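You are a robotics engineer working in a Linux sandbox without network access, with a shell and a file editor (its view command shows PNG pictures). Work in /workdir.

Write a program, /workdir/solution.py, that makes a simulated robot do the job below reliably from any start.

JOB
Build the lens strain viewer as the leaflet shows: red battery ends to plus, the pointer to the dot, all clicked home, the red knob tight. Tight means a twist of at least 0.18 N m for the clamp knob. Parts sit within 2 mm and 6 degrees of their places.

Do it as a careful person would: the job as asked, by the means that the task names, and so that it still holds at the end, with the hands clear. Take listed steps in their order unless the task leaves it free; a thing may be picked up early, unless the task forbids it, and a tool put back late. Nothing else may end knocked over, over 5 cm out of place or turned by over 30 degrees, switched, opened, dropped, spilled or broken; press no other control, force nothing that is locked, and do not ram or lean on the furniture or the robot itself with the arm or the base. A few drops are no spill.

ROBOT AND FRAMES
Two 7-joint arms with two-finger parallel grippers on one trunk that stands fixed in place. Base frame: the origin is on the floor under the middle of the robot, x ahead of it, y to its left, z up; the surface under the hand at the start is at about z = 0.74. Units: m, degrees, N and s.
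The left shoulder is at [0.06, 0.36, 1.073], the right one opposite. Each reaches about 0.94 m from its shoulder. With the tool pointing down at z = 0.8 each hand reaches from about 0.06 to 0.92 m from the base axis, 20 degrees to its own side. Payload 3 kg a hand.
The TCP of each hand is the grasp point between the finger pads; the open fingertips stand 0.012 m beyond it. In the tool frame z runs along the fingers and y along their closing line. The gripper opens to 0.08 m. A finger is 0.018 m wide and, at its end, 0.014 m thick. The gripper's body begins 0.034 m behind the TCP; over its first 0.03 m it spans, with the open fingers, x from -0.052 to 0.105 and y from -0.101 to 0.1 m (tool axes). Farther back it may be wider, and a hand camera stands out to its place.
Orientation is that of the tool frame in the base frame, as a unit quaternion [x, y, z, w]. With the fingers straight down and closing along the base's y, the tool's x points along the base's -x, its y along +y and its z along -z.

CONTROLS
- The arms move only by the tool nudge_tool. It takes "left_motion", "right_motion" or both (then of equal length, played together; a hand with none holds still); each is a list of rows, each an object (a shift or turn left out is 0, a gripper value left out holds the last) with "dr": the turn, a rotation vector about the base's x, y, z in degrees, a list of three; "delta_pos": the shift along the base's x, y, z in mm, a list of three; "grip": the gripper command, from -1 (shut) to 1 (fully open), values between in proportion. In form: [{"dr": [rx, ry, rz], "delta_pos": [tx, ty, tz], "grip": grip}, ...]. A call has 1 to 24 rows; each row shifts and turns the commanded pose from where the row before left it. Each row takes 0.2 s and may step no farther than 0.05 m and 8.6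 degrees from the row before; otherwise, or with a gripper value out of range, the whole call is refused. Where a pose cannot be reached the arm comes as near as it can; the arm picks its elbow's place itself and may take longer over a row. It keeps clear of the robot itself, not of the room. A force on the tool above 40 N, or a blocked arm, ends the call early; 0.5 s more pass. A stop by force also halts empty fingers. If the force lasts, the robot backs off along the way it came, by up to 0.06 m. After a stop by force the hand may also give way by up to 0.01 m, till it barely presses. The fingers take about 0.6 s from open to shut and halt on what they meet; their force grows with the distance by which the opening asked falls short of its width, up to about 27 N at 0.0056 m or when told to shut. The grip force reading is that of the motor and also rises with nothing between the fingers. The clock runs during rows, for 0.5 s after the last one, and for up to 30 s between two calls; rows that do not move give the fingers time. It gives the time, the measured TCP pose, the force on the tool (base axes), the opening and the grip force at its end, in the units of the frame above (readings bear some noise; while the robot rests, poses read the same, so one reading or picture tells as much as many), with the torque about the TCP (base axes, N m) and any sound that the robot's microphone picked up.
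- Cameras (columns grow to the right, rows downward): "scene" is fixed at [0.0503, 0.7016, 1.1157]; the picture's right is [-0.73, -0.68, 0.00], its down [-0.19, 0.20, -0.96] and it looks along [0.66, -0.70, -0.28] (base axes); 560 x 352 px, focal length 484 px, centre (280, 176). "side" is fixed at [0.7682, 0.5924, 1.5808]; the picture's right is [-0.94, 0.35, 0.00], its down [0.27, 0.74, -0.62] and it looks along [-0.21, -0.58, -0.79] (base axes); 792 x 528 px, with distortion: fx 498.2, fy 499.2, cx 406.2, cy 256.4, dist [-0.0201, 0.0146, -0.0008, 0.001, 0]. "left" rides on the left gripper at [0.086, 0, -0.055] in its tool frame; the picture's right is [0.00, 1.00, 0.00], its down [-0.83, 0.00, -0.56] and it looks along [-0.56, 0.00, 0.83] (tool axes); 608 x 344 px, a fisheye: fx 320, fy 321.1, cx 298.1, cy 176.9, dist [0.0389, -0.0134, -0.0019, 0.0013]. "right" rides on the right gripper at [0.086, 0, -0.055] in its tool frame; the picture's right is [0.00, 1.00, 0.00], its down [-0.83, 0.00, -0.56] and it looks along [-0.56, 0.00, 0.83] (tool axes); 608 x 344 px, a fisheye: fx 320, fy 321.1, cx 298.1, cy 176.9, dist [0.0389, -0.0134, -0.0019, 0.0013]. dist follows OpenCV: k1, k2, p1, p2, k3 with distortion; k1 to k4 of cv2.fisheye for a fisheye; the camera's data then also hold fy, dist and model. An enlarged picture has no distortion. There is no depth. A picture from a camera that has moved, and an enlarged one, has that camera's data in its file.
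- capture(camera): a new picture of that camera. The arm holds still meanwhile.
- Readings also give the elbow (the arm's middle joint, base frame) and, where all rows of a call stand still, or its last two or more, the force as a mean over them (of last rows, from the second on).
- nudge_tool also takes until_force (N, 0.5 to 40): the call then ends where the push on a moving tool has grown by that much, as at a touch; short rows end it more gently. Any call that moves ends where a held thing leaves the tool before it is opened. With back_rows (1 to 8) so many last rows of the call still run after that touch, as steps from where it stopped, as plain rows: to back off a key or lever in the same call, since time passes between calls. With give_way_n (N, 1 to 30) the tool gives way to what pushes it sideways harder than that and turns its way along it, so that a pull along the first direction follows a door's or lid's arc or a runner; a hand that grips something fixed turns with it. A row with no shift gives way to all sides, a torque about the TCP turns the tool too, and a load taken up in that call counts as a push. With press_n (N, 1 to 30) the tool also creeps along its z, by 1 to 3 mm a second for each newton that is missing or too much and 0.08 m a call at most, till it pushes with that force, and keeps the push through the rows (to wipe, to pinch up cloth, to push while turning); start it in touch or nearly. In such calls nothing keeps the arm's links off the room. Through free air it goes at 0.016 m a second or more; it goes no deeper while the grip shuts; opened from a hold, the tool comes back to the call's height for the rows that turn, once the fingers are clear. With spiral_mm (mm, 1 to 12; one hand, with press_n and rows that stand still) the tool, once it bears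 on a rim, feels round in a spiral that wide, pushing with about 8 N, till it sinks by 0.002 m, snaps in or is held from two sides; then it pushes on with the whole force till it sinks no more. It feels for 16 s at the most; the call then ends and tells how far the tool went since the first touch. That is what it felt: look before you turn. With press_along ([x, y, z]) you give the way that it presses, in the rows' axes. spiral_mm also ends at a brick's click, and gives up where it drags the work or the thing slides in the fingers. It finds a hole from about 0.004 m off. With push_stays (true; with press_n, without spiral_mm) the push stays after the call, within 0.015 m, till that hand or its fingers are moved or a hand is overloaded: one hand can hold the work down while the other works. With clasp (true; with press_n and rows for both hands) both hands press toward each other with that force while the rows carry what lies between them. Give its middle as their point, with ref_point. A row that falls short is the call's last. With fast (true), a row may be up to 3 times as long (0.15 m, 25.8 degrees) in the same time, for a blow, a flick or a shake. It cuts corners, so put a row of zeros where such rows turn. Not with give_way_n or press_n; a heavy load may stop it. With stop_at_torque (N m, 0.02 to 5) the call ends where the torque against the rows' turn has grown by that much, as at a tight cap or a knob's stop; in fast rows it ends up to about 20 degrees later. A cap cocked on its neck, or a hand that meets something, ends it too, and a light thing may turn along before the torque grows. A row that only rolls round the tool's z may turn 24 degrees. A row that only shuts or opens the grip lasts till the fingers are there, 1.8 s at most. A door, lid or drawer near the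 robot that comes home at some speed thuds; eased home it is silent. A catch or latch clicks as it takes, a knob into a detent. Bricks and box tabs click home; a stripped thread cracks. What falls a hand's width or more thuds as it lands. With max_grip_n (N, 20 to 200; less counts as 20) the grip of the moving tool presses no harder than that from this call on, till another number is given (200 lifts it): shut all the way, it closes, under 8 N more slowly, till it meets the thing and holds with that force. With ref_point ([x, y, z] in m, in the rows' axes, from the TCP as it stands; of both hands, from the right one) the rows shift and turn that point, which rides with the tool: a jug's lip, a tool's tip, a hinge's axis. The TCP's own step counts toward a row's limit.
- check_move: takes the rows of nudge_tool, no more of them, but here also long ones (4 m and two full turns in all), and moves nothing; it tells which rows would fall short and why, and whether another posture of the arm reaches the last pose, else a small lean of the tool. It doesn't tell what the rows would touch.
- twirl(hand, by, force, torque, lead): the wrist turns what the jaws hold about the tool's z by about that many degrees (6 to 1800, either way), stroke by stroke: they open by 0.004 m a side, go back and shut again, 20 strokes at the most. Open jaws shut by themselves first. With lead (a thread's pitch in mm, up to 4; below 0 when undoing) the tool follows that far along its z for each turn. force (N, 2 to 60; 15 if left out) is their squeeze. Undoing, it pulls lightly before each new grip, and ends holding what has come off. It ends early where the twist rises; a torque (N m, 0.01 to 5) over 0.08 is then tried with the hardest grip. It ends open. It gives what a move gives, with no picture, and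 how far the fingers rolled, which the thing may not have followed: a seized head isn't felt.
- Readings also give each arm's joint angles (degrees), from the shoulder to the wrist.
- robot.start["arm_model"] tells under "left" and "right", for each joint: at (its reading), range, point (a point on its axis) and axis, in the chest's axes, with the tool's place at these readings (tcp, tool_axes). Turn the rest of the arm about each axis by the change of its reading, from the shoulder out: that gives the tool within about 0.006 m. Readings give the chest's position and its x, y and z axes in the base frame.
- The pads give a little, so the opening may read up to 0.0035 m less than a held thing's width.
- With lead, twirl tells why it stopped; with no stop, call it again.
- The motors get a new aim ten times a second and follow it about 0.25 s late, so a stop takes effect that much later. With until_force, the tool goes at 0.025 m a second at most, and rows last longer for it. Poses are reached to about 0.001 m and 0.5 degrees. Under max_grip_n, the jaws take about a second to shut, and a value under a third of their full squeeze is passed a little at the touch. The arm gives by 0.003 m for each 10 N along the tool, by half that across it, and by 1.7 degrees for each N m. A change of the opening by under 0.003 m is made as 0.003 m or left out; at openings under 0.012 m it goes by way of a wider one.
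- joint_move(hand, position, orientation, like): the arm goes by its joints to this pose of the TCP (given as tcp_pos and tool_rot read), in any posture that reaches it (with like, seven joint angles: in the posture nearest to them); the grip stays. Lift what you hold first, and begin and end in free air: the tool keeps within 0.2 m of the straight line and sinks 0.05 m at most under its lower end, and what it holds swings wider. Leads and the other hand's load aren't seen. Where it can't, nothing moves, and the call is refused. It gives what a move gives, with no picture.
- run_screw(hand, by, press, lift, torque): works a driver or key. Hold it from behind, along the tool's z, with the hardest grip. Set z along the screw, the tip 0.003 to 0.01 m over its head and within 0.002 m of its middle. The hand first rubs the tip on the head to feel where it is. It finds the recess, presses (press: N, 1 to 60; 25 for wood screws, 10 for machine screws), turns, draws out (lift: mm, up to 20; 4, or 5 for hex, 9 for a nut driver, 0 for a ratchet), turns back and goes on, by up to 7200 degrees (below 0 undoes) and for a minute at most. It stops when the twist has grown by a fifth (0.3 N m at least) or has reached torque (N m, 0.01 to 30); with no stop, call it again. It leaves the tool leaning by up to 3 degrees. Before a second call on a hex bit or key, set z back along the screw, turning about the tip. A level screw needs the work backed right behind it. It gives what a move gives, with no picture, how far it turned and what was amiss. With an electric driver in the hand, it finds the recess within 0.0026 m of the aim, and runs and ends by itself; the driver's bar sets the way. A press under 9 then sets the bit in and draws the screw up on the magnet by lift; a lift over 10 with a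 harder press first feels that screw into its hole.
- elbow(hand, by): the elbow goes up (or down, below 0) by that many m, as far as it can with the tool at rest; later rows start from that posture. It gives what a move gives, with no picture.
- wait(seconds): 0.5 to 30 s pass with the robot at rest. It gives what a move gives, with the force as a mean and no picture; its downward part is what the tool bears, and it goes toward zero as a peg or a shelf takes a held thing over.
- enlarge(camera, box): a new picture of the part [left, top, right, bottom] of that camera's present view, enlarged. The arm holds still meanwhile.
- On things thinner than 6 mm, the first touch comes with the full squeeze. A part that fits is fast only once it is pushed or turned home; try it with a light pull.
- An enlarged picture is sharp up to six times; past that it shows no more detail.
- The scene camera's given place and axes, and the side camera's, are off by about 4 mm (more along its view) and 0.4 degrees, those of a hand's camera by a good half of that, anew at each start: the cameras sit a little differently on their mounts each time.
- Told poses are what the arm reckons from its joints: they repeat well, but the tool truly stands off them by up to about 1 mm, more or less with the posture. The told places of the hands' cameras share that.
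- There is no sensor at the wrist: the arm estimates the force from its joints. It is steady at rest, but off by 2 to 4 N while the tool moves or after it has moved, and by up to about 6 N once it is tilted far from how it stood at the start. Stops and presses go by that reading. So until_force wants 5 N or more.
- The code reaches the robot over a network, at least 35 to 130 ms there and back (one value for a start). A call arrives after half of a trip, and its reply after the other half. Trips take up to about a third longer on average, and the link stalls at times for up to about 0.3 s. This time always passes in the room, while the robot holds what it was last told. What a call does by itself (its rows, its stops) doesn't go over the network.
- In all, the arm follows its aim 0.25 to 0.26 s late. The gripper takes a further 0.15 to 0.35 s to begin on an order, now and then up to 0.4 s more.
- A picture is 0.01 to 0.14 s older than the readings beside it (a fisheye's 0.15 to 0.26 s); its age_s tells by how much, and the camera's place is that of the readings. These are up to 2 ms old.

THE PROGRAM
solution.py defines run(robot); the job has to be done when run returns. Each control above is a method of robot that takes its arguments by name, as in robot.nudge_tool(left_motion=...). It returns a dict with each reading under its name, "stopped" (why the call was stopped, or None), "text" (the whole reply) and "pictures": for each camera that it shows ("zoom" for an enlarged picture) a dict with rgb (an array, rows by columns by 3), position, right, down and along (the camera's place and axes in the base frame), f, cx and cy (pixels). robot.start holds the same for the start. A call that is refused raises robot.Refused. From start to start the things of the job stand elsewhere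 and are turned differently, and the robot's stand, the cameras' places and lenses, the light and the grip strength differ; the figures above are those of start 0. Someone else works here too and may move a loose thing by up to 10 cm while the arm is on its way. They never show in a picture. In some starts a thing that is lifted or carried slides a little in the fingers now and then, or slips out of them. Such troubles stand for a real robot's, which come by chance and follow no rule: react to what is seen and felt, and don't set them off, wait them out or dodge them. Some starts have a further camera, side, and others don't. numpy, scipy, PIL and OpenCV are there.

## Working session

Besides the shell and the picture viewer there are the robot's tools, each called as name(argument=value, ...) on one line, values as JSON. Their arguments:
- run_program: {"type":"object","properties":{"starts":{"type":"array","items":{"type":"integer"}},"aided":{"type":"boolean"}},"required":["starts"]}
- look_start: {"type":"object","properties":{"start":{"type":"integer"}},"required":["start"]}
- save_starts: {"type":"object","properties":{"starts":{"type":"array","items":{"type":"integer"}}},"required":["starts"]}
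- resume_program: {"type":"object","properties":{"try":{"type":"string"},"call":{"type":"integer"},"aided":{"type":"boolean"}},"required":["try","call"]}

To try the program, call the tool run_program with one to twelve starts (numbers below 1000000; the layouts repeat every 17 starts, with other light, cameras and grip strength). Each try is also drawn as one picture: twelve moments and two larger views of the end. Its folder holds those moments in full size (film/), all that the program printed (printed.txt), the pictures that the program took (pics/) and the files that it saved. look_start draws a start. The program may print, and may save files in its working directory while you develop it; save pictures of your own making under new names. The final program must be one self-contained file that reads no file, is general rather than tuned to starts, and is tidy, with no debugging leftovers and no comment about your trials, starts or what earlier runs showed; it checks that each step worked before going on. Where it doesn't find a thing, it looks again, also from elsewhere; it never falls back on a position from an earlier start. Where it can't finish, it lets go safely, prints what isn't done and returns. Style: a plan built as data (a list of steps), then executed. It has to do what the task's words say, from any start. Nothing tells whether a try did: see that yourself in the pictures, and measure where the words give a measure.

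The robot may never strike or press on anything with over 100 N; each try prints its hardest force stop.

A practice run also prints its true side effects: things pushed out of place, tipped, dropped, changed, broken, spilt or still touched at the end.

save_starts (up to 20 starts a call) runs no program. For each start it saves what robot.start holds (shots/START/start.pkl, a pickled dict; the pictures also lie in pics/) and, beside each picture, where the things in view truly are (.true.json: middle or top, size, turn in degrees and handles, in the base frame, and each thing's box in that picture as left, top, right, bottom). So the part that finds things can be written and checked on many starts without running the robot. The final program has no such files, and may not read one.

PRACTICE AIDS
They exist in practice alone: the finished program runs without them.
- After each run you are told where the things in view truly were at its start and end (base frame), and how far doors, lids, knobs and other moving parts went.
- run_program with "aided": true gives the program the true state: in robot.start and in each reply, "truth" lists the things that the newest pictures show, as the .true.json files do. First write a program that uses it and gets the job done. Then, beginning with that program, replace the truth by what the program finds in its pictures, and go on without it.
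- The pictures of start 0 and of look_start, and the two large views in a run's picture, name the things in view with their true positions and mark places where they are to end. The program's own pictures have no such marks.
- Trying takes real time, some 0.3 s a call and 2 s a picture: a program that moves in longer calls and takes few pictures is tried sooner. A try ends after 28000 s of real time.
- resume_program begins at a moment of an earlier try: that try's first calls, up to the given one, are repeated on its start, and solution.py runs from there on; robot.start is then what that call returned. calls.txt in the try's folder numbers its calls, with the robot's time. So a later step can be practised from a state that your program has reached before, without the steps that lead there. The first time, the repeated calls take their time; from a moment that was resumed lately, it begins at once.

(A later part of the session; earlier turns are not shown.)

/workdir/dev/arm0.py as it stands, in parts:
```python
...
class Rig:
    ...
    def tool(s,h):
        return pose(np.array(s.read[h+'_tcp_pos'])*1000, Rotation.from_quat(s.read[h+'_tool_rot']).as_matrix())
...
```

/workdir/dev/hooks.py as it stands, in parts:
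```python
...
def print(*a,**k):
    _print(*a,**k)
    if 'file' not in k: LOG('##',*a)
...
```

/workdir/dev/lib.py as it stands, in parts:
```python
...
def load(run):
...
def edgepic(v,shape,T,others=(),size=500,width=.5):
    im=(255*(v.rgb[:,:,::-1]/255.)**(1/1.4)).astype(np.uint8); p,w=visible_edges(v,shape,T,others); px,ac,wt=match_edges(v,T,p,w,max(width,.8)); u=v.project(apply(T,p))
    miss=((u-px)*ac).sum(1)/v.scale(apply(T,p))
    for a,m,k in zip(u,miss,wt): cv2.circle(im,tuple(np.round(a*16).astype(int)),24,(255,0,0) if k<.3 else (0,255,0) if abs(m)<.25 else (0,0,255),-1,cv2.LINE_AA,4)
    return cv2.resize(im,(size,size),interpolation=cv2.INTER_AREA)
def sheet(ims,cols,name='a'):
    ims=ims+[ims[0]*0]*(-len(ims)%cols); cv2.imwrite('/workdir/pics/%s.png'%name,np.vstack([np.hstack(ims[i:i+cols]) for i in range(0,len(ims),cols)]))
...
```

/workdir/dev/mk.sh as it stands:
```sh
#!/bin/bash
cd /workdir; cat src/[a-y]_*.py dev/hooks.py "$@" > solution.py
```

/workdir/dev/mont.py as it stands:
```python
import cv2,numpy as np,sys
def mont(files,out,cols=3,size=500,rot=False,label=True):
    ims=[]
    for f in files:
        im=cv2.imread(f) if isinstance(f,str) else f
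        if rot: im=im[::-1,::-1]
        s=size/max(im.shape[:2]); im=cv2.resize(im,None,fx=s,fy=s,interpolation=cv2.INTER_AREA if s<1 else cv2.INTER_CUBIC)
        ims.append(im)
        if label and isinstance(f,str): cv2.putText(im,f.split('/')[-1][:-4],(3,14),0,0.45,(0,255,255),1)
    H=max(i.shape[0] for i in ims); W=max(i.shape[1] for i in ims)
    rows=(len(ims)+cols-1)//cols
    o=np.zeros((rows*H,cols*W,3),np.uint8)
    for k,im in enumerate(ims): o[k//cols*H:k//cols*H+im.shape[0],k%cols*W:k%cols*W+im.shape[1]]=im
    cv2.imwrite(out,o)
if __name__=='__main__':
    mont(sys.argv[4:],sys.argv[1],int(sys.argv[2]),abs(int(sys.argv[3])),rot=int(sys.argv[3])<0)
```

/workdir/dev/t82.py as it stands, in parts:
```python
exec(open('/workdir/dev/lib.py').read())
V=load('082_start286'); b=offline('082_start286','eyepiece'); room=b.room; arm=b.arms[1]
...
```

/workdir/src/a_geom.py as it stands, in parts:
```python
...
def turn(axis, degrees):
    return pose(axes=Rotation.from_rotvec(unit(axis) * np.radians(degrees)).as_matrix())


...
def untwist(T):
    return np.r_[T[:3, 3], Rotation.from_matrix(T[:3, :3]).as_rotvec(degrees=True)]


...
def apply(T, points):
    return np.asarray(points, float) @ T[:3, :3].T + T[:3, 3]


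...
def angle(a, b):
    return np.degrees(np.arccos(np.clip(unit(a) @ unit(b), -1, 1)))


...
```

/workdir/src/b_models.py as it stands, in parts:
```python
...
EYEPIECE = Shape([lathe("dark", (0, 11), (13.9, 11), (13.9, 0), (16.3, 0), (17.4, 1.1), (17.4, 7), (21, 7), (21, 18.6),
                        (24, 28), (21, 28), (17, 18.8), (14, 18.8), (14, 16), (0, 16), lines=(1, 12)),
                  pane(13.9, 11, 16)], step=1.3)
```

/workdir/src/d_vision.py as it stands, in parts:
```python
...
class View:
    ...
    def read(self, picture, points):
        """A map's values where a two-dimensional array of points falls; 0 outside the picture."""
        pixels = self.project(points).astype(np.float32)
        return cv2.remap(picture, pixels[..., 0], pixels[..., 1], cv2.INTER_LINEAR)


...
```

```bash
cd /workdir && cat src/f_find.py
```

```text
# ---------------------------------------------------------------- finding things in pictures

def grid(xs, ys, zs):
    return np.stack(np.meshgrid(xs, ys, zs, indexing="ij"), -1).reshape(-1, 3)


def outline(half_x, half_y, z, count=6):
    """Points on a level rectangle."""
    points = grid(np.linspace(-half_x, half_x, count), np.linspace(-half_y, half_y, count), [z])
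    return points[(np.abs(points[:, :2]) > (half_x - 1, half_y - 1)).any(1)]


def sweep(views, probes, around, spans, turned):
    """Gives level poses near `around`, with their scores, at which the probes agree with the views, the best first.

    A probe is a colour, a sign and the points where that colour is to show, or not to show.
    """
    def agreement(places, yaw):
        total = 0
        for colour, sign, points in probes:
            points = places[:, None] + apply(turn(Z, yaw), points)
            hits = sum(view.read((2 * view.colours()[colour] - 1) * view.colours()["seen"], points) for view in views)
            seen = sum(view.read(view.colours()["seen"], points) for view in views)
            total = total + sign * (hits / (seen + 0.2)).mean(1)
        return total / len(probes)

    def peaks(place, yaw, spans, turned, step, turn_step):
        places = place + grid(*(np.arange(-span, span + 1, step) for span in spans), [0])
        yaws = yaw + np.arange(-turned, turned + 0.1, turn_step)
        scores = np.array([agreement(places, each) for each in yaws])
        while scores.max() > -1:
            k, j = np.unravel_index(scores.argmax(), scores.shape)
            yield places[j], yaws[k], scores[k, j]
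            scores[np.outer(np.abs(wrap(yaws - yaws[k])) < 13, np.linalg.norm(places - places[j], axis=1) < 45)] = -1

    for place, yaw, _ in peaks(around[:3, 3], heading(around[:3, 0]), spans, turned, 10, 6):
        place, yaw, score = next(peaks(place, yaw, (9, 9), 6, 2, 1.5))
        yield shift(*place) @ turn(Z, yaw), score


def likeness(view, kind, bodies, site=None):
    """A map that is 1 on the part's colours, -1 on the ground, and 0 where known bodies leave the matter open."""
    maps = view.colours()
    own = np.max([maps[colour] for colour in kind.colours], 0)
    ground = np.max([maps[colour] for colour in {"table", "wood", "white"} - kind.colours], 0)
    blind = view.cover(bodies, kind.colours | {"any"})
    if site is not None:
        around = site + np.r_[outline(kind.shape.reach / 2, kind.shape.reach / 2, 0, 3), np.zeros((1, 3))]
        standing = [body for body in bodies if body[0] not in (LEFT_BOARD, RIGHT_BOARD)]
        blind |= view.cover([body for body in standing if not in_sight(around, view.eye, [body], -2).all()])
    seen = maps["seen"] * (1 - cv2.dilate(blind, np.ones((5, 5), np.uint8)))
    return (own - ground) * seen, seen


def sites(views, kind, bodies, area, height, count=4):
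    """The places at a height over a polygon of the table where most of the part's colour lies."""
    low, step = area.min(0) - 20, 3
    xs, ys = (np.arange(a, b, step) for a, b in zip(low, area.max(0) + 20))
    ground = grid(xs, ys, [TABLE_HEIGHT + height]).reshape(len(xs), len(ys), 3)
    own, seen = 0, 0
    for view in views:
        like, open_to_view = likeness(view, kind, bodies)
        own, seen = own + view.read(np.maximum(like, 0), ground), seen + view.read(open_to_view, ground)
    inside = cv2.fillConvexPoly(np.zeros(own.shape, np.uint8), ((area - low) / step)[:, ::-1].astype(np.int32), 1)
    own = (own / (seen + 0.5)) ** 2 * cv2.dilate(inside, np.ones((7, 7), np.uint8))
    spread = kind.shape.reach / 2 / step
    density = cv2.GaussianBlur(own, (0, 0), spread) - 0.7 * cv2.GaussianBlur(own, (0, 0), 2 * spread)
    peaks = (density == cv2.dilate(density, np.ones((7, 7), np.uint8))) & (density > 0.01)
    return ground[peaks][np.argsort(-density[peaks])[:count]]


class Window:
    """A view's likeness map round a site, redrawn on a plane that faces the camera, to try outlines on."""

    def __init__(self, view, kind, bodies, site, leeway):
        self.kind, self.eye, self.plane = kind, view.eye, frame(site, site - view.eye)
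        self.pitch = kind.shape.reach / 22
        self.half, self.slack = 30, int(np.ceil(1.5 * leeway / self.pitch))
        ticks = np.arange(-self.half - self.slack, self.half + self.slack + 1) * self.pitch
        points = apply(self.plane, grid(ticks, ticks, [0])).reshape(len(ticks), len(ticks), 3).swapaxes(0, 1)
        like, seen = likeness(view, kind, bodies, site)
        blur = max(0.4 * self.pitch * view.scale(site), 0.5)
        self.like = view.read(cv2.GaussianBlur(like, (0, 0), blur), points)
        self.weight = view.read(seen, points)[self.slack:-self.slack, self.slack:-self.slack].mean()

    def draw(self, canvas, points, value):
        p, eye = apply(inverse(self.plane), points), apply(inverse(self.plane), self.eye)
        pixels = p[:, :2] * eye[2] / (eye[2] - p[:, 2:]) / self.pitch + self.half
        cv2.fillConvexPoly(canvas, cv2.convexHull((pixels * 8).astype(np.int32)), value, cv2.LINE_8, 3)

    def scores(self, T, shifts):
        """How well the part's outline at the pose fits, for each shift of that pose."""
        body = np.zeros((2 * self.half + 1,) * 2, np.float32)
        for colour, piece in self.kind.shape.pieces:
            if colour:
                self.draw(body, apply(T, piece), 1)
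        body = cv2.blur(body, (2, 2), anchor=(0, 0)) * cv2.blur(body, (2, 2))
        template = 2 * body - cv2.dilate(body, np.ones((7, 7), np.uint8))
        for x, z, radius in self.kind.hollows:
            middle = apply(T, (x, 0, z))
            if ((self.eye - middle) @ T[:3, 2] > 0) == (z > 0):
                self.draw(template, apply(T, mark(disc(radius), x, 0, z)), 0)
        match = cv2.matchTemplate(self.like, template, cv2.TM_CCORR) / np.abs(template).sum()
        at = (shifts @ self.plane[:3, :2] / self.pitch + self.slack).astype(np.float32)
        return cv2.remap(match, at[None, :, 0], at[None, :, 1], cv2.INTER_LINEAR)[0]


def outlines_at(site, views, kind, bodies, leeway=14):
    """The poses near a site at which the part's outline fits the views, best first, with their scores."""
    windows = [Window(view, kind, bodies, site, leeway) for view in views if view.holds(view.project(site))]
    windows = sorted((w for w in windows if w.weight > 0.3), key=lambda w: -w.weight)[:4]
    if not windows:
        return []
    weight = max(sum(w.weight for w in windows), 1.2)

    def best(axes, shifts):
        T = shift(*site) @ axes @ shift(*-kind.shape.middle)
        lowest = min(apply(T, piece)[:, 2].min() for _, piece in kind.shape.pieces) + shifts[:, 2]
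        scores = sum(w.scores(T, shifts) for w in windows) / weight - 0.03 * np.maximum(TABLE_HEIGHT - 1 - lowest, 0)
        return scores.max(), axes, shifts[scores.argmax()]

    ticks = np.arange(-leeway, leeway + 1, 2.0)
    everywhere = grid(ticks, ticks, ticks)
    found = sorted((best(axes, everywhere) for axes in kind.poses), key=lambda f: -f[0])
    chosen = []
    for score, axes, by in found:
        alike = [angle(axes[:3, 2], other[:3, 2]) if kind.round else apart(axes, other)[1] for _, other, _ in chosen]
        if min(alike, default=180) > 30 and score > found[0][0] - 0.12 and len(chosen) < 4:
            chosen.append((score, axes, by))
    near, refined = grid(*[np.arange(-3, 3.1, 0.75)] * 3), []
    for _, axes, by in chosen:
        turns = grid((-6, 0, 6), (-6, 0, 6), [0] if kind.round else (-3, 0, 3))
        score, axes, by = max((best(axes @ twist(np.r_[0, 0, 0, v]), by + near) for v in turns), key=lambda f: f[0])
        refined.append((shift(*site + by) @ axes @ shift(*-kind.shape.middle), score))
    return sorted(refined, key=lambda f: -f[1])


def stripe(views, T, z, bodies, slant=82):
    """The heading and contrast of the brightest radial stripe on a face of the dimmer knob.

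    It is None unless a view shows that face at less than this slant.
    """
    middle, out = apply(T, (0, 0, z)), T[:3, 2] * (1 if z else -1)
    views = [view for view in views if angle(view.eye - middle, out) < slant and view.holds(view.project(middle), 20)
             and in_sight(middle[None] + out, view.eye, bodies + view.hand)[0]]
    if not views:
        return None

    def light(view, points):
        return view.sample(view.project(apply(T, points))).mean(2)

    along, across, headings = np.arange(3, 9.5, 0.5), np.arange(-3, 3.05, 0.1), np.arange(0, 360, 2.0)
    spokes = np.stack([apply(turn(Z, a), grid(along, [0], [z])) for a in headings])
    shine = np.mean([light(view, spokes) for view in views], 0)
    shine = np.quantile(shine - np.median(shine, 0), 0.3, axis=1)
    found = headings[cv2.GaussianBlur(np.tile(shine, 3), (0, 0), 3).ravel()[180:360].argmax()]
    band = apply(turn(Z, found), grid(along, across, [z])).reshape(len(along), len(across), 3)
    slopes, strengths = [], []
    for view, side in product(views, (1, -1)):
        rise = side * np.gradient(light(view, band), axis=1)
        weights = np.maximum(rise - 0.6 * rise.max(1, keepdims=True), 1e-9)
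        slopes.append(theilslopes(weights @ across / weights.sum(1), along)[0])
        strengths.append(rise.max(1).min() ** 2 + 1e-9)
    return found + np.degrees(np.arctan(np.average(slopes, weights=strengths))), shine.max()


def pins(views, T, bodies):
    """The heading of the lamp's pins, or None if none stands out. Each view measures them against the lamp's body.

    A place under the lamp counts for a pin where both its edges show, and against one where they should but don't.
    """
    def smooth(along_pin):
        return gaussian_filter1d(along_pin * 1.0, 2, axis=1, mode="constant")

    def edge(view, points, across, shown):
        rise = view.sample(view.project(points + 0.2 * across)) - view.sample(view.project(points - 0.2 * across))
        return np.linalg.norm(smooth(rise * shown[..., None]), axis=2) / (smooth(shown) + 1e-6)

    headings, votes = np.arange(0, 360, 2.0), 0
    axes = np.stack([apply(turn(Z, a), PIN_AXIS) for a in headings])
    for view in views:
        place = fit(LAMP, T, [view], (1.2, 0.6, 0.4), (1, 1, 1, 0.1, 0.1, 0.1), others=bodies).T
        points = apply(place, axes)
        shown = view.holds(view.project(points))
        shown[shown] = in_sight(points[shown], view.eye, [(LAMP, place), *bodies, *view.hand])
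        across = unit(np.cross(place[:3, 2], points - view.eye))
        left, right = (edge(view, points + side * PIN_RADIUS * across, across, shown) for side in (-1, 1))
        votes = votes + (np.clip(np.log(np.sqrt(left * right) / 0.08 + 1e-6), -1, 1.5) * shown).sum(1)
    votes = gaussian_filter1d(votes.reshape(2, -1).sum(0), 1, mode="wrap")
    rivals = np.roll(votes, -votes.argmax())[8:-7]
    return headings[votes.argmax()] if votes.max() > rivals.max(initial=0) + 3 else None


def keyed(views, kind, T, bodies):
    """The pose turned about its z so that the pointer or the pins lie as the views show; None if they don't show."""
    spin = 0
    if kind.shape is DIMMER:
        found = stripe(views, T, 16.2, bodies, slant=66)  # a flatter view distorts the heading
        spin = found[0] if found and found[1] > 0.1 else None
    elif kind.shape is LAMP:
        spin = pins(views, T, bodies)
    return None if spin is None else T @ turn(Z, spin)


def paintwork(views, kind, T, bodies):
    """From -1 to 1, how well a part of two colours shows them where the pose has them."""
    votes = [0.0]
    for solid in kind.shape.solids[:2] if len(kind.colours) > 1 else ():
        other, = kind.colours - {solid.colour}
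        points = apply(T, solid.surface(2))
        for view in views:
            shown = points[in_sight(points, view.eye, [(kind.shape, T), *bodies, *view.hand], -0.1)]
            if len(shown) > 8:
                votes.append(view.read(view.colours()[solid.colour] - 3 * view.colours()[other], shown[None]).mean())
    return np.clip(np.mean(votes), -1, 1)


def right_way_up(views, kind, T, bodies):
    """From -1 to 1, how well the stripe, the pins or the colours agree with the end that the pose has on top."""
    if kind.shape is DIMMER:
        faces = [(sign, stripe(views, T, z, bodies)) for sign, z in ((1, 16), (-1, 0))]
        return np.clip(sum(sign * (2 * ramp(face[1], 0.08, 0.2) - 1) for sign, face in faces if face), -1, 1)
    near = [view for view in views if np.linalg.norm(view.eye - T[:3, 3]) < 220]
    pinned = kind.shape is LAMP and len(near) > 0 and pins(near, T, bodies) is not None
    return 0.7 * paintwork(views, kind, T, bodies) + 0.3 if pinned else paintwork(views, kind, T, bodies)


def likeliest(views, kind, starts, bodies, leeway, axes=None):
    """The best fit from several starts close to each other, of which the first is the expected one."""
    matches = [fit(kind.shape, T, views, (2.5, 1.5, 0.8, 0.4), leeway, axes, bodies) for T in starts]
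    return max(matches, key=lambda m: m.share + m.surplus / 1000 + 0.4 * paintwork(views, kind, m.T, bodies)
               + 0.12 * (m is matches[0]))


def settle(views, kind, starts, bodies, widths=(4, 2.5, 1.5, 0.8, 0.5)):
    """Fits the part from each start, and from the best fits turned over, which look much the same; gives the best."""
    def fitted(T):
        match = fit(kind.shape, T, views, widths, (6, 6, 6, 12, 12, 12), others=bodies)
        sunk = apply(match.T, kind.shape.points)[:, 2].min() < TABLE_HEIGHT - 7
        return Match(match.T, 0.0, -abs(match.surplus) - 100) if sunk else match

    waist = kind.shape.middle[2] if kind.round else kind.shape.solids[0].profile[:, 1].mean()
    over = shift(z=2 * waist) @ turn(X, 180)
    matches = sorted(map(fitted, starts), key=lambda m: -m.surplus)[:2]
    turned = [fitted(match.T @ over) for match in matches]
    matches += [*turned, fitted(max(turned, key=lambda m: m.surplus).T @ over)]
    most = max(abs(match.surplus) for match in matches) + 1e-6
    return max(matches, key=lambda m: m.surplus / most + 0.4 * right_way_up(views, kind, m.T, bodies))


LIKELY, SURE = 0.95, 1.45


def seek(views, kind, bodies, places):
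    """The best fit of the part at any of the places, with its rating by outline and edges, from 0 to 2."""
    middle, rated = kind.shape.middle, [(0, None)]
    for site in places:
        outlines = outlines_at(site, views, kind, bodies)
        if not outlines or outlines[0][1] < 0.25:
            continue
        there = shift(*apply(outlines[0][0], middle))
        tilts = [turn(Z, yaw) @ turn(Y, tilt) for tilt in (24, 50, 90) for yaw in range(0, 360, 60)]
        usual = [there @ turn(Y, kind.rests[0]) @ shift(*-middle)] * kind.round
        match = settle(views, kind, [T for T, _ in outlines] + usual, bodies)
        if kind.round and match.share < 0.75 and outlines[0][1] > 0.5:
            match = settle(views, kind, [match.T] + [there @ tilt @ shift(*-middle) for tilt in tilts], bodies)
        if match.share > 0.45:
            rated.append((outlines[0][1] + match.share, match))
        if rated[-1][0] > SURE:
            break
    return max(rated, key=lambda r: r[0])


BOARD_PROBES = [("wood", 1, outline(116, 116, 0, 8)), ("wood", -1, outline(137, 137, -12, 8))]
LEAFLET_PROBES = [("grey", 1, apply(turn(Y, 27), grid([0], np.linspace(-200, 200, 11), (8, 40)))),
                  ("table", 1, grid([-12], np.linspace(-200, 200, 11), [0])),
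                  ("grey", 1, apply(turn(Y, 27), grid([0], (-203, 203), (8, 25, 45)))),
                  ("table", 1, grid((-5, 5), (-222, 222), [0]))]


def find_housing(views, riders):
    """The housing's pose, or None. The riders are the bodies built onto it, in its frame."""
    rim = outline(61, 80, 0)
    probes = [("white", 1, rim[clearance(rim + 3 * Z, riders) > 3]), ("white", -1, outline(86, 107, -22))]
    probes += [("dark", 1, apply(at, outline(53, 22, 6))) for shape, at in riders if shape is COVER]
    best = Match(None, 0.6, 0)
    for T, score in islice(sweep(views, probes, shift(600, 0, TABLE_HEIGHT + 38), (260, 260), 180), 8):
        if score < 0.3 or best.share > 0.82:
            break
        match = fit_about(HOUSING, T, views, 6, 0.85, (8, 5, 3, 1.5), (9, 9, 4, 1, 1, 5),
                          others=[(shape, T @ at) for shape, at in riders])
        best = max(best, match, key=lambda m: m.share)
    return None if best.T is None else shift(*best.T[:2, 3], TABLE_HEIGHT + 38) @ turn(Z, heading(best.T[:3, 0]))


def find_board(views, shape, around):
    T, score = next(sweep(views, BOARD_PROBES, around, (130, 130), 42))
    match = fit_about(shape, T, views, 4, 0.66, (3, 1.5, 0.8), (9, 9, 0.1, 0.01, 0.01, 5))
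    return match.T if score + match.share > 0.75 else None


def find_leaflet(views, around):
    T, score = next(sweep(views, LEAFLET_PROBES, around, (120, 220), 36))
    return T if score > 0.3 else None


def table_outline(views):
    """The convex outline of as much of the green table as the views show."""
    corners = []
    for view in views:
        green = cv2.erode(np.uint8(view.colours()["table"] * view.colours()["seen"] > 0.7), np.ones((9, 9), np.uint8))
        patches, _ = cv2.findContours(green, cv2.RETR_EXTERNAL, cv2.CHAIN_APPROX_SIMPLE)
        corners += [view.on_level(p[:, 0], TABLE_HEIGHT)[:, :2] for p in patches if cv2.contourArea(p) > 8000]
    return cv2.convexHull(np.concatenate(corners).astype(np.float32))[:, 0]
```

```bash
cd /workdir && dev/mk.sh
```

```text
(no output)
```

run_program(starts=[283,1070,1073,1004,1061,1009], aided=true)

```text
start 283: the program ran to its end; ended at 1039 s after 608 calls; force stops 0; side effects: none; picture: runs/084_start283/film.png
truly, at the start (base frame, m): diffuser cup middle [0.637, -0.206, 0.766], turned -147.0 degrees; teal filter ring middle [0.541, -0.228, 0.758], turned 174.0 degrees; filter arm middle [0.64, 0.332, 0.771], turned -84.0 degrees; yellow filter ring middle [0.683, -0.327, 0.761], turned -122.0 degrees; eyepiece middle [0.534, -0.379, 0.766], turned -163.0 degrees; battery middle [0.541, 0.386, 0.759], turned 9.0 degrees; battery middle [0.703, 0.159, 0.755], turned -95.0 degrees; battery cover middle [0.48, 0.171, 0.761], turned 173.0 degrees; lamp module middle [0.572, -0.161, 0.763], turned -162.0 degrees; square column middle [0.647, 0.21, 0.821], turned -84.0 degrees; clamp knob middle [0.721, -0.206, 0.759], turned -175.0 degrees; dimmer knob middle [0.647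, -0.407, 0.752], turned 178.0 degrees; right strain viewer parts board middle [0.611, -0.269, 0.75], turned -92.0 degrees; left strain viewer parts board middle [0.57, 0.283, 0.755], turned -84.0 degrees; viewer housing middle [0.629, 0.005, 0.764], turned -90.0 degrees
truly, at the end (base frame, m): diffuser cup middle [0.659, 0.006, 0.792], turned -153.0 degrees; teal filter ring middle [0.659, 0.006, 0.804], turned 162.0 degrees; filter arm middle [0.659, 0.033, 0.87], turned -90.0 degrees; yellow filter ring middle [0.659, 0.006, 0.87], turned -122.0 degrees; eyepiece middle [0.658, 0.006, 0.886], turned -163.0 degrees; battery middle [0.591, -0.022, 0.767], turned -91.0 degrees; battery middle [0.591, 0.035, 0.766], turned -90.0 degrees; battery cover middle [0.591, 0.006, 0.783], turned 90.0 degrees; lamp module middle [0.659, 0.006, 0.79], turned -90.0 degrees; square column middle [0.659, 0.074, 0.829], turned 0.0 degrees; clamp knob middle [0.659, 0.074, 0.89], turned -155.0 degrees; dimmer knob middle [0.661, -0.06, 0.786], turned -92.0 degrees
battery 1: built in
battery 2: built in
cover: built in
dimmer knob: built in
lamp: built in
diffuser cup: built in
teal ring: built in
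column: built in
filter arm: built in
clamp knob: built in
yellow ring: built in
eyepiece: built in

start 1070: the program ran to its end; ended at 1116 s after 652 calls; force stops 0; side effects: none; picture: runs/084_start1070/film.png
truly, at the start (base frame, m): diffuser cup middle [0.685, -0.373, 0.766], turned 72.0 degrees; teal filter ring middle [0.542, -0.146, 0.758], turned -68.0 degrees; filter arm middle [0.648, 0.316, 0.771], turned -92.0 degrees; yellow filter ring middle [0.543, -0.289, 0.761], turned 55.0 degrees; eyepiece middle [0.608, -0.382, 0.766], turned -123.0 degrees; battery middle [0.548, 0.188, 0.759], turned -11.0 degrees; battery middle [0.467, 0.23, 0.759], turned 159.0 degrees; battery cover middle [0.566, 0.368, 0.761], turned 89.0 degrees; lamp module middle [0.754, -0.27, 0.753], turned -52.0 degrees; square column middle [0.639, 0.194, 0.821], turned -92.0 degrees; clamp knob middle [0.465, -0.206, 0.753], turned 127.0 degrees; dimmer knob middle [0.462, -0.273, 0.753], turned -158.0 degrees; viewer housing middle [0.629, 0.005, 0.764], turned -90.0 degrees; left strain viewer parts board middle [0.572, 0.277, 0.755], turned -92.0 degrees; right strain viewer parts board middle [0.599, -0.275, 0.75], turned -90.0 degrees; strain viewer leaflet middle [0.939, -0.064, 0.873], turned -75.0 degrees
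truly, at the end (base frame, m): diffuser cup middle [0.659, 0.006, 0.792], turned 82.0 degrees; teal filter ring middle [0.659, 0.005, 0.804], turned -117.0 degrees; filter arm middle [0.659, 0.033, 0.87], turned -90.0 degrees; yellow filter ring middle [0.66, 0.006, 0.87], turned 54.0 degrees; eyepiece middle [0.659, 0.006, 0.886], turned -123.0 degrees; battery middle [0.591, -0.023, 0.767], turned -91.0 degrees; battery middle [0.591, 0.035, 0.767], turned -90.0 degrees; battery cover middle [0.591, 0.006, 0.783], turned 90.0 degrees; lamp module middle [0.659, 0.005, 0.79], turned -90.0 degrees; square column middle [0.659, 0.073, 0.829], turned -90.0 degrees; clamp knob middle [0.659, 0.073, 0.89], turned 6.0 degrees; dimmer knob middle [0.661, -0.061, 0.786], turned -91.0 degrees
battery 1: built in
battery 2: built in
cover: built in
dimmer knob: built in
lamp: built in
diffuser cup: built in
teal ring: built in
column: built in
filter arm: built in
clamp knob: built in
yellow ring: built in
eyepiece: built in

start 1073: the program ran to its end; ended at 1077 s after 613 calls; force stops 0; side effects: none; picture: runs/084_start1073/film.png
truly, at the start (base frame, m): diffuser cup middle [0.484, -0.28, 0.766], turned -83.0 degrees; teal filter ring middle [0.684, -0.302, 0.758], turned 110.0 degrees; filter arm middle [0.629, 0.385, 0.771], turned -81.0 degrees; yellow filter ring middle [0.466, -0.152, 0.758], turned -170.0 degrees; eyepiece middle [0.559, -0.331, 0.766], turned -139.0 degrees; battery middle [0.468, 0.324, 0.759], turned -6.0 degrees; battery middle [0.502, 0.216, 0.759], turned 44.0 degrees; battery cover middle [0.528, 0.452, 0.761], turned 84.0 degrees; lamp module middle [0.72, -0.161, 0.763], turned -149.0 degrees;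 square column middle [0.642, 0.264, 0.821], turned -81.0 degrees; clamp knob middle [0.638, -0.119, 0.759], turned -112.0 degrees; dimmer knob middle [0.543, -0.122, 0.76], turned 76.0 degrees; left strain viewer parts board middle [0.561, 0.332, 0.755], turned -81.0 degrees; right strain viewer parts board middle [0.588, -0.221, 0.75], turned -101.0 degrees; viewer housing middle [0.629, 0.055, 0.764], turned -90.0 degrees
truly, at the end (base frame, m): diffuser cup middle [0.66, 0.055, 0.792], turned -79.0 degrees; teal filter ring middle [0.66, 0.056, 0.804], turned 107.0 degrees; filter arm middle [0.66, 0.082, 0.87], turned -90.0 degrees; yellow filter ring middle [0.66, 0.055, 0.87], turned 64.0 degrees; eyepiece middle [0.66, 0.055, 0.886], turned -138.0 degrees; battery middle [0.592, 0.083, 0.766], turned -90.0 degrees; battery middle [0.592, 0.026, 0.766], turned -91.0 degrees; battery cover middle [0.592, 0.055, 0.783], turned 90.0 degrees; lamp module middle [0.66, 0.054, 0.79], turned -90.0 degrees; square column middle [0.659, 0.123, 0.829], turned -90.0 degrees; clamp knob middle [0.659, 0.123, 0.89], turned -108.0 degrees; dimmer knob middle [0.662, -0.011, 0.786], turned -90.0 degrees
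battery 1: built in
battery 2: built in
cover: built in
dimmer knob: built in
lamp: built in
diffuser cup: built in
teal ring: the right arm was stopped: stopped (right hand): the held thing left the tool; the commanded pose is now the measured one
teal ring: built in
column: built in
filter arm: the filter arm slipped from its grip
filter arm: built in
clamp knob: built in
yellow ring: built in
eyepiece: built in

start 1004: the program ran to its end; ended at 1269 s after 739 calls; force stops 1, the hardest at 40 N; side effects: none; picture: runs/084_start1004/film.png
truly, at the start (base frame, m): diffuser cup middle [0.459, -0.328, 0.761], turned -111.0 degrees; teal filter ring middle [0.566, -0.407, 0.756], turned -48.0 degrees; filter arm middle [0.674, 0.327, 0.771], turned -90.0 degrees; yellow filter ring middle [0.476, -0.198, 0.761], turned 21.0 degrees; eyepiece middle [0.672, -0.314, 0.766], turned 33.0 degrees; battery middle [0.661, 0.478, 0.747], turned -167.0 degrees; battery middle [0.612, 0.119, 0.747], turned -52.0 degrees; battery cover middle [0.468, 0.42, 0.757], turned -167.0 degrees; lamp module middle [0.663, -0.472, 0.751], turned -85.0 degrees; square column middle [0.669, 0.205, 0.821], turned -90.0 degrees; clamp knob middle [0.599, -0.171, 0.759], turned -160.0 degrees; dimmer knob middle [0.542, -0.212, 0.76], turned 66.0 degrees; right strain viewer parts board middle [0.599, -0.275, 0.75], turned -90.0 degrees; viewer housing middle [0.629, 0.005, 0.764], turned -90.0 degrees; left strain viewer parts board middle [0.599, 0.285, 0.755], turned -90.0 degrees
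truly, at the end (base frame, m): diffuser cup middle [0.659, 0.006, 0.792], turned -70.0 degrees; teal filter ring middle [0.66, 0.007, 0.804], turned -95.0 degrees; filter arm middle [0.659, 0.033, 0.87], turned -91.0 degrees; yellow filter ring middle [0.659, 0.006, 0.87], turned 20.0 degrees; eyepiece middle [0.658, 0.006, 0.886], turned 31.0 degrees; battery middle [0.591, 0.035, 0.767], turned -90.0 degrees; battery middle [0.591, -0.023, 0.767], turned -91.0 degrees; battery cover middle [0.591, 0.006, 0.783], turned 90.0 degrees; lamp module middle [0.659, 0.006, 0.79], turned 90.0 degrees; square column middle [0.659, 0.074, 0.829], turned 0.0 degrees; clamp knob middle [0.659, 0.074, 0.89], turned -157.0 degrees; dimmer knob middle [0.661, -0.06, 0.786], turned -90.0 degrees
battery 1: built in
battery 2: built in
cover: built in
dimmer knob: built in
lamp: built in
diffuser cup: built in
teal ring: built in
column: built in
filter arm: built in
clamp knob: built in
yellow ring: built in
eyepiece: it does not go into its seat
eyepiece: built in

start 1061: the program ran to its end; ended at 1077 s after 614 calls; force stops 0; side effects: none; picture: runs/084_start1061/film.png
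truly, at the start (base frame, m): diffuser cup middle [0.492, -0.413, 0.761], turned -90.0 degrees; teal filter ring middle [0.581, -0.393, 0.758], turned 117.0 degrees; filter arm middle [0.615, 0.323, 0.771], turned -95.0 degrees; yellow filter ring middle [0.567, -0.309, 0.761], turned 123.0 degrees; eyepiece middle [0.662, -0.388, 0.766], turned 97.0 degrees; battery middle [0.442, 0.17, 0.759], turned 34.0 degrees; battery middle [0.69, 0.249, 0.747], turned -98.0 degrees; battery cover middle [0.521, 0.297, 0.761], turned 110.0 degrees; lamp module middle [0.41, -0.154, 0.751], turned 137.0 degrees; square column middle [0.6, 0.202, 0.821], turned -95.0 degrees; clamp knob middle [0.528, -0.215, 0.759], turned -147.0 degrees; dimmer knob middle [0.677, -0.259, 0.76], turned 134.0 degrees; right strain viewer parts board middle [0.57, -0.27, 0.75], turned -88.0 degrees; left strain viewer parts board middle [0.537, 0.287, 0.755], turned -95.0 degrees; viewer housing middle [0.579, 0.005, 0.764], turned -90.0 degrees
truly, at the end (base frame, m): diffuser cup middle [0.609, 0.006, 0.792], turned -136.0 degrees; teal filter ring middle [0.609, 0.006, 0.804], turned 161.0 degrees; filter arm middle [0.609, 0.033, 0.87], turned -90.0 degrees; yellow filter ring middle [0.608, 0.006, 0.87], turned 124.0 degrees; eyepiece middle [0.608, 0.006, 0.886], turned 97.0 degrees; battery middle [0.541, -0.023, 0.766], turned -90.0 degrees; battery middle [0.541, 0.035, 0.766], turned -90.0 degrees; battery cover middle [0.541, 0.006, 0.783], turned 90.0 degrees; lamp module middle [0.609, 0.006, 0.791], turned -90.0 degrees; square column middle [0.609, 0.074, 0.829], turned -90.0 degrees; clamp knob middle [0.609, 0.074, 0.89], turned -135.0 degrees; dimmer knob middle [0.611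, -0.06, 0.786], turned -90.0 degrees
battery 1: built in
battery 2: built in
cover: built in
dimmer knob: built in
lamp: built in
diffuser cup: built in
teal ring: built in
column: built in
filter arm: built in
clamp knob: built in
yellow ring: built in
eyepiece: built in

start 1009: the program ran to its end; ended at 961 s after 578 calls; force stops 0; side effects: none; picture: runs/084_start1009/film.png
truly, at the start (base frame, m): diffuser cup middle [0.524, -0.209, 0.766], turned -120.0 degrees; teal filter ring middle [0.491, -0.329, 0.758], turned 85.0 degrees; filter arm middle [0.657, 0.412, 0.771], turned -83.0 degrees; yellow filter ring middle [0.713, -0.174, 0.757], turned -49.0 degrees; eyepiece middle [0.6, -0.32, 0.766], turned -87.0 degrees; battery middle [0.54, 0.376, 0.759], turned 134.0 degrees; battery middle [0.79, 0.368, 0.747], turned -48.0 degrees; battery cover middle [0.514, 0.236, 0.761], turned 172.0 degrees; lamp module middle [0.514, -0.122, 0.762], turned -93.0 degrees; square column middle [0.666, 0.29, 0.821], turned -83.0 degrees; clamp knob middle [0.64, -0.256, 0.759], turned -125.0 degrees; dimmer knob middle [0.59, -0.084, 0.752], turned -3.0 degrees; right strain viewer parts board middle [0.575, -0.226, 0.75], turned -93.0 degrees; viewer housing middle [0.629, 0.055, 0.764], turned -90.0 degrees; left strain viewer parts board middle [0.588, 0.361, 0.755], turned -83.0 degrees; strain viewer leaflet middle [0.919, 0.011, 0.873], turned -97.0 degrees
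truly, at the end (base frame, m): diffuser cup middle [0.659, 0.057, 0.792], turned -124.0 degrees; teal filter ring middle [0.659, 0.058, 0.804], turned 87.0 degrees; filter arm middle [0.659, 0.084, 0.87], turned -90.0 degrees; yellow filter ring middle [0.659, 0.057, 0.87], turned 1.0 degrees; eyepiece middle [0.659, 0.057, 0.886], turned -85.0 degrees; battery middle [0.59, 0.085, 0.766], turned -89.0 degrees; battery middle [0.591, 0.028, 0.767], turned -90.0 degrees; battery cover middle [0.59, 0.057, 0.783], turned 90.0 degrees; lamp module middle [0.658, 0.057, 0.79], turned -90.0 degrees; square column middle [0.658, 0.125, 0.829], turned 0.0 degrees; clamp knob middle [0.658, 0.125, 0.89], turned -126.0 degrees; dimmer knob middle [0.661, -0.009, 0.786], turned -90.0 degrees
battery 1: built in
battery 2: built in
cover: built in
dimmer knob: built in
lamp: built in
diffuser cup: built in
teal ring: built in
column: built in
filter arm: built in
clamp knob: built in
yellow ring: built in
eyepiece: built in
```

```bash
cd /workdir; awk '/===== clamp knob/{f=1} f' runs/084_start1004/log.txt | cut -c1-260; grep -n "force" runs/084_start1004/log.txt | cut -c1-250
```

```text
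[526 816] ===== clamp knob real 912
[534 827]   inspect clamp knob #91,92 1s at [ 600. -171.  759.] tilt 0 yaw -0 | err [0.5 0.1 0. ] true tilt 0 yaw -160
[534 827]   choose Building right 0s price 0 play 18 tilt 0>0 goal [660.  74. 882.] tilt 0
[538 833]     fit pick #93 0.98 [-0.  -0.  -0.1 -0.1  0.  -0. ]
[538 833]     fit pick #93,91,92 0.99 [-0.  -0.  -0.  -0.1 -0.  -0. ]
[542 840]   picked gap 26.8/28.0
[546 845]     fit fit_housing #94 0.98 [ 0.  -0.2  0.  -0.  -0.  -0.1]
[549 848]     fit sight_load #95 0.93 [ 0.4  0.2 -0.   0.   0.1 -0. ]
[550 848]     fit sight_support #96 0.70 [ 0.2  0.3  0.   0.  -0.  -0. ]
[552 854]   lower True height 5.6 off [0.  0.2] [-1.5 -0.8  1.1]
[553 916]     ! twirl ['fingers rolled: 900.0', 'strokes: 7'] [660.4  74.  901.4] [0.29, -0.06, -0.1]
[554 978]     ! twirl ['fingers rolled: 900.0', 'strokes: 7'] [659.9  73.7 898.9] [0.3, -0.16, 0.1]
[555 1023]     ! twirl ['fingers rolled: 355.0', 'strokes: 6', 'stopped: the twist at the wrist rose to the torque asked for'] [660.1  72.8 899. ] [0.25, -0.06, 0.03]
[557 1025]     fit sits #97 0.93 [-0.4 -0.1  0.2 -0.2 -0.1  0. ]
[557 1025]   confirmed at [660.  74. 889.] tilt 0 yaw -1 | err [ 1.2 -0.4 -0.5] true tilt 0 yaw -157
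[563 1032]     fit fit_housing #98,99 0.91 [ 0.1  0.1  0.   0.  -0.   0.1]
[563 1032] ## clamp knob: built in
[563 1032] ===== yellow ring real 1141
[570 1041]   inspect yellow ring #100,101 1s at [ 476. -198.  761.] tilt 1 yaw 1 | err [ 0.4  0.  -0. ] true tilt 0 yaw 21
[570 1041]   choose Building right 0s price 1 play 18 tilt 1>0 goal [660.   6. 860.] tilt 0
[574 1046]     fit pick #102 1.00 [ 0.7  0.3 -0.5 -0.1  1.  -0. ]
[574 1046]     fit pick #102,100,101 0.91 [ 0.2  0.1  0.  -0.5  0.9 -0. ]
[579 1055]   picked gap 51.0/52.0
[583 1059]     fit fit_housing #103 0.99 [-0.1  0.2  0.   0.   0.   0. ]
[586 1063]     fit sight_load #104 0.99 [ 0.3  0.1  0.1  0.1  0.3 -0. ]
[587 1063]     fit sight_support #105 0.74 [-0.2 -0.1 -0.  -0.  -0.   0.2]
[589 1068]   lower True height -0.0 off [ 0.1 -0.3] [ 0.8 -1.   4.2]
[589 1068]   push True steps -1 moved [0. 0. 0.] max [ 0.8 -1.   4.2]
[593 1073]     fit sits #106 0.99 [ 0.5  0.1 -0.6 -0.2  0.5 -0. ]
[593 1073]   confirmed at [660.   6. 869.] tilt 0 yaw -90 | err [-0.3  0.1 -0.6] true tilt 0 yaw 21
[593 1073] ## yellow ring: built in
[593 1073] ===== eyepiece real 1178
[599 1082]   inspect eyepiece #107,108 1s at [ 673. -314.  766.] tilt 0 yaw 0 | err [ 0.5  0.  -0.4] true tilt 0 yaw 33
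[599 1082]   choose Building right 0s price 0 play 18 tilt 0>0 goal [660.   6. 872.] tilt 0
[603 1089]     fit pick #109 0.97 [ 0.5  0.3 -0.4  0.2  0.2 -0. ]
[603 1089]     fit pick #109,107,108 0.97 [ 0.1  0.   0.  -0.1  0.1  0. ]
[607 1096]   picked gap 46.2/48.0
[611 1101]     fit fit_housing #110 0.98 [ 0.  -0.1  0.   0.   0.  -0. ]
[614 1105]     fit sight_load #111 0.94 [ 0.3  0.1 -0.2  0.2  0.1  0. ]
[615 1105]     fit sight_support #112 0.92 [ 0.5  0.1  0.1 -0.   0.   0. ]
[622 1115]   lower True height 1.2 off [ 1.  -0.1] [ 0.3 -1.   3.3]
[625 1119]   push False steps 2 moved [0.3 0.1 0.2] max [ 0.9 -1.2  6.6]
[627 1120]     fit sight_support #113 0.87 [-0.9  0.4 -0.  -0.  -0.   0. ]
[630 1122]     fit sight_load #114 0.67 [ 2.8  2.8 -3.9  2.5 -2.6  0. ]
[633 1127]     fit sight_load #115 0.66 [-0.2 -0.2  0.1 -0.1  0.1 -0. ]
[634 1127]     fit sight_support #116 0.90 [ 0.2  0.   0.  -0.   0.   0. ]
[638 1136]   lower True height 1.4 off [0.6 1.1] [0.5 0.6 1.1]
[642 1140]   push False steps 3 moved [-1.  -1.1  0.1] max [1.7 2.6 7.3]
[644 1142]     fit sight_support #117 0.89 [-0.3 -1.1 -0.   0.  -0.   0. ]
[647 1144]     fit sight_load #118 0.65 [-0.   0.1 -0.2 -1.   1.  -0. ]
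[648 1144]     fit sight_support #119 0.90 [ 0.1 -0.  -0.   0.   0.   0. ]
[655 1154]   lower True height 2.1 off [1.2 0.8] [0.4 1.6 4.2]
[660 1161]   push False steps 4 moved [ 0.   0.3 -0.6] max [ 2.5  3.  10.6]
[662 1163]     fit sight_support #120 0.88 [-0.2  0.1  0.  -0.   0.   0. ]
[665 1164]     fit sight_load #121 0.65 [-1.7 -1.5  1.1 -4.8  4.6  0. ]
[668 1169]     fit sight_load #122 0.67 [-0.   0.1  0.1  0.2 -0.3  0. ]
[669 1169]     fit sight_support #123 0.92 [ 0.3  0.1  0.  -0.   0.  -0. ]
[676 1180]   lower True height 3.3 off [0.6 0.5] [-0.7  2.6 -0.5]
[689 1198]   push False steps 12 moved [-0.7  0.8 -0.7] max [ 2.4  8.1 30.7]
[691 1200]     fit sight_support #124 0.92 [-0.2 -0.1  0.  -0.   0.   0. ]
[691 1200] ## eyepiece: it does not go into its seat
[697 1207]     fit sight_load #125 0.72 [-0.1 -0.3 -0.4 -2.2  2.4 -0. ]
[703 1220] ===== eyepiece real 1381
[709 1226]   inspect eyepiece #126,127 1s at [ 598. -234.  766.] tilt 0 yaw 0 | err [ 0.5 -0.1 -0.4] true tilt 0 yaw 31
[709 1226]   choose Building right 0s price 0 play 18 tilt 0>0 goal [659.   6. 872.] tilt 0
[713 1233]     fit pick #128 0.97 [ 0.   0.4 -0.2  0.2  0.3 -0. ]
[713 1233]     fit pick #128,126,127 0.97 [-0.1  0.1  0.   0.2  0.3 -0. ]
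[722 1245]   picked gap 46.0/48.0
[726 1248]     fit fit_housing #129 0.98 [ 0.2 -0.2 -0.  -0.  -0.  -0. ]
[729 1252]     fit sight_load #130 0.95 [-0.1 -0.2 -0.3  0.3  0.   0. ]
[730 1252]     fit sight_support #131 0.88 [-0.5  0.2 -0.  -0.  -0.   0. ]
[732 1258]   lower True height -0.6 off [ 0.1 -0.2] [0.  1.9 0.9]
[732 1258]   push True steps -1 moved [0. 0. 0.] max [0.  1.9 0.9]
[736 1263]     fit sits #132 1.00 [-0.3  0.6 -0.6 -0.1  0.  -0. ]
[736 1263]   confirmed at [659.   5. 886.] tilt 0 yaw -90 | err [ 1.1 -0.6 -0. ] true tilt 0 yaw 31
[736 1263] ## eyepiece: built in
105:[369 606]     ! nudge_tool ['heard: snap', 'stopped in row 4 (right hand): the force on the tool passed its limit at 40 N (the readings are from after the stop); the commanded pose is now the measured one']
```

```bash
cd /workdir && cat > dev/t84.py <<'E'
exec(open('/workdir/dev/lib.py').read())
V=load('084_start1004')
ims=[]
for i in(111,114,115,118,121,130):
    v=V[i]; L=V[i+1].load[1]; print(i,v.gap,untwist(L@turn(X,180)),apply(L,(0,0,27.5)),L[:3,2],[ (np.array(t['centre'])*1000-apply(v.tool@L,EYEPIECE.middle),t['tilt']) for t in v.truth if t['name']=='eyepiece'],angle((v.tool@L)[:3,2],Z))
    ims.append(edgepic(v,EYEPIECE,v.tool@L))
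sheet(ims,3)
E
python dev/t84.py
```

```text
111 46.199999999999996 [  -0.28   -0.05   25.73   -0.05   -0.23 -135.  ] [-0.26 -0.13 -1.77] [ 0. -0. -1.] [(array([-1.18, -0.38,  0.03]), 0)] 0.09450444148927513
114 46.199999999999996 [  -5.12    0.01   29.65    4.19   -1.95 -134.95] [-3.38 -0.07  2.21] [ 0.06 -0.   -1.  ] [(array([-4.21, -1.99,  4.08]), 4)] 3.646271815877636
115 46.199999999999996 [  -4.75    0.04   29.55    3.99   -1.89 -134.95] [-3.1  -0.04  2.1 ] [ 0.06 -0.   -1.  ] [(array([-3.21, -1.64,  4.  ]), 6)] 0.40785903516109856
118 46.199999999999996 [  -4.45    0.1    29.76    2.37   -1.22 -134.98] [-3.45  0.02  2.28] [ 0.04 -0.   -1.  ] [(array([-3.66, -1.89,  4.49]), 7)] 1.540259248908269
121 46.199999999999996 [  -0.49    0.19   28.73   -5.44    2.2  -134.93] [-2.7   0.17  1.31] [-0.08 -0.   -1.  ] [(array([-3.28, -1.67,  3.72]), 9)] 6.636113392215694
130 46.0 [   0.15    0.01   25.82    0.12   -0.4  -135.  ] [ 0.25 -0.12 -1.68] [ 0. -0. -1.] [(array([-0.73, -0.47,  1.02]), 0)] 0.13436728940515927
```

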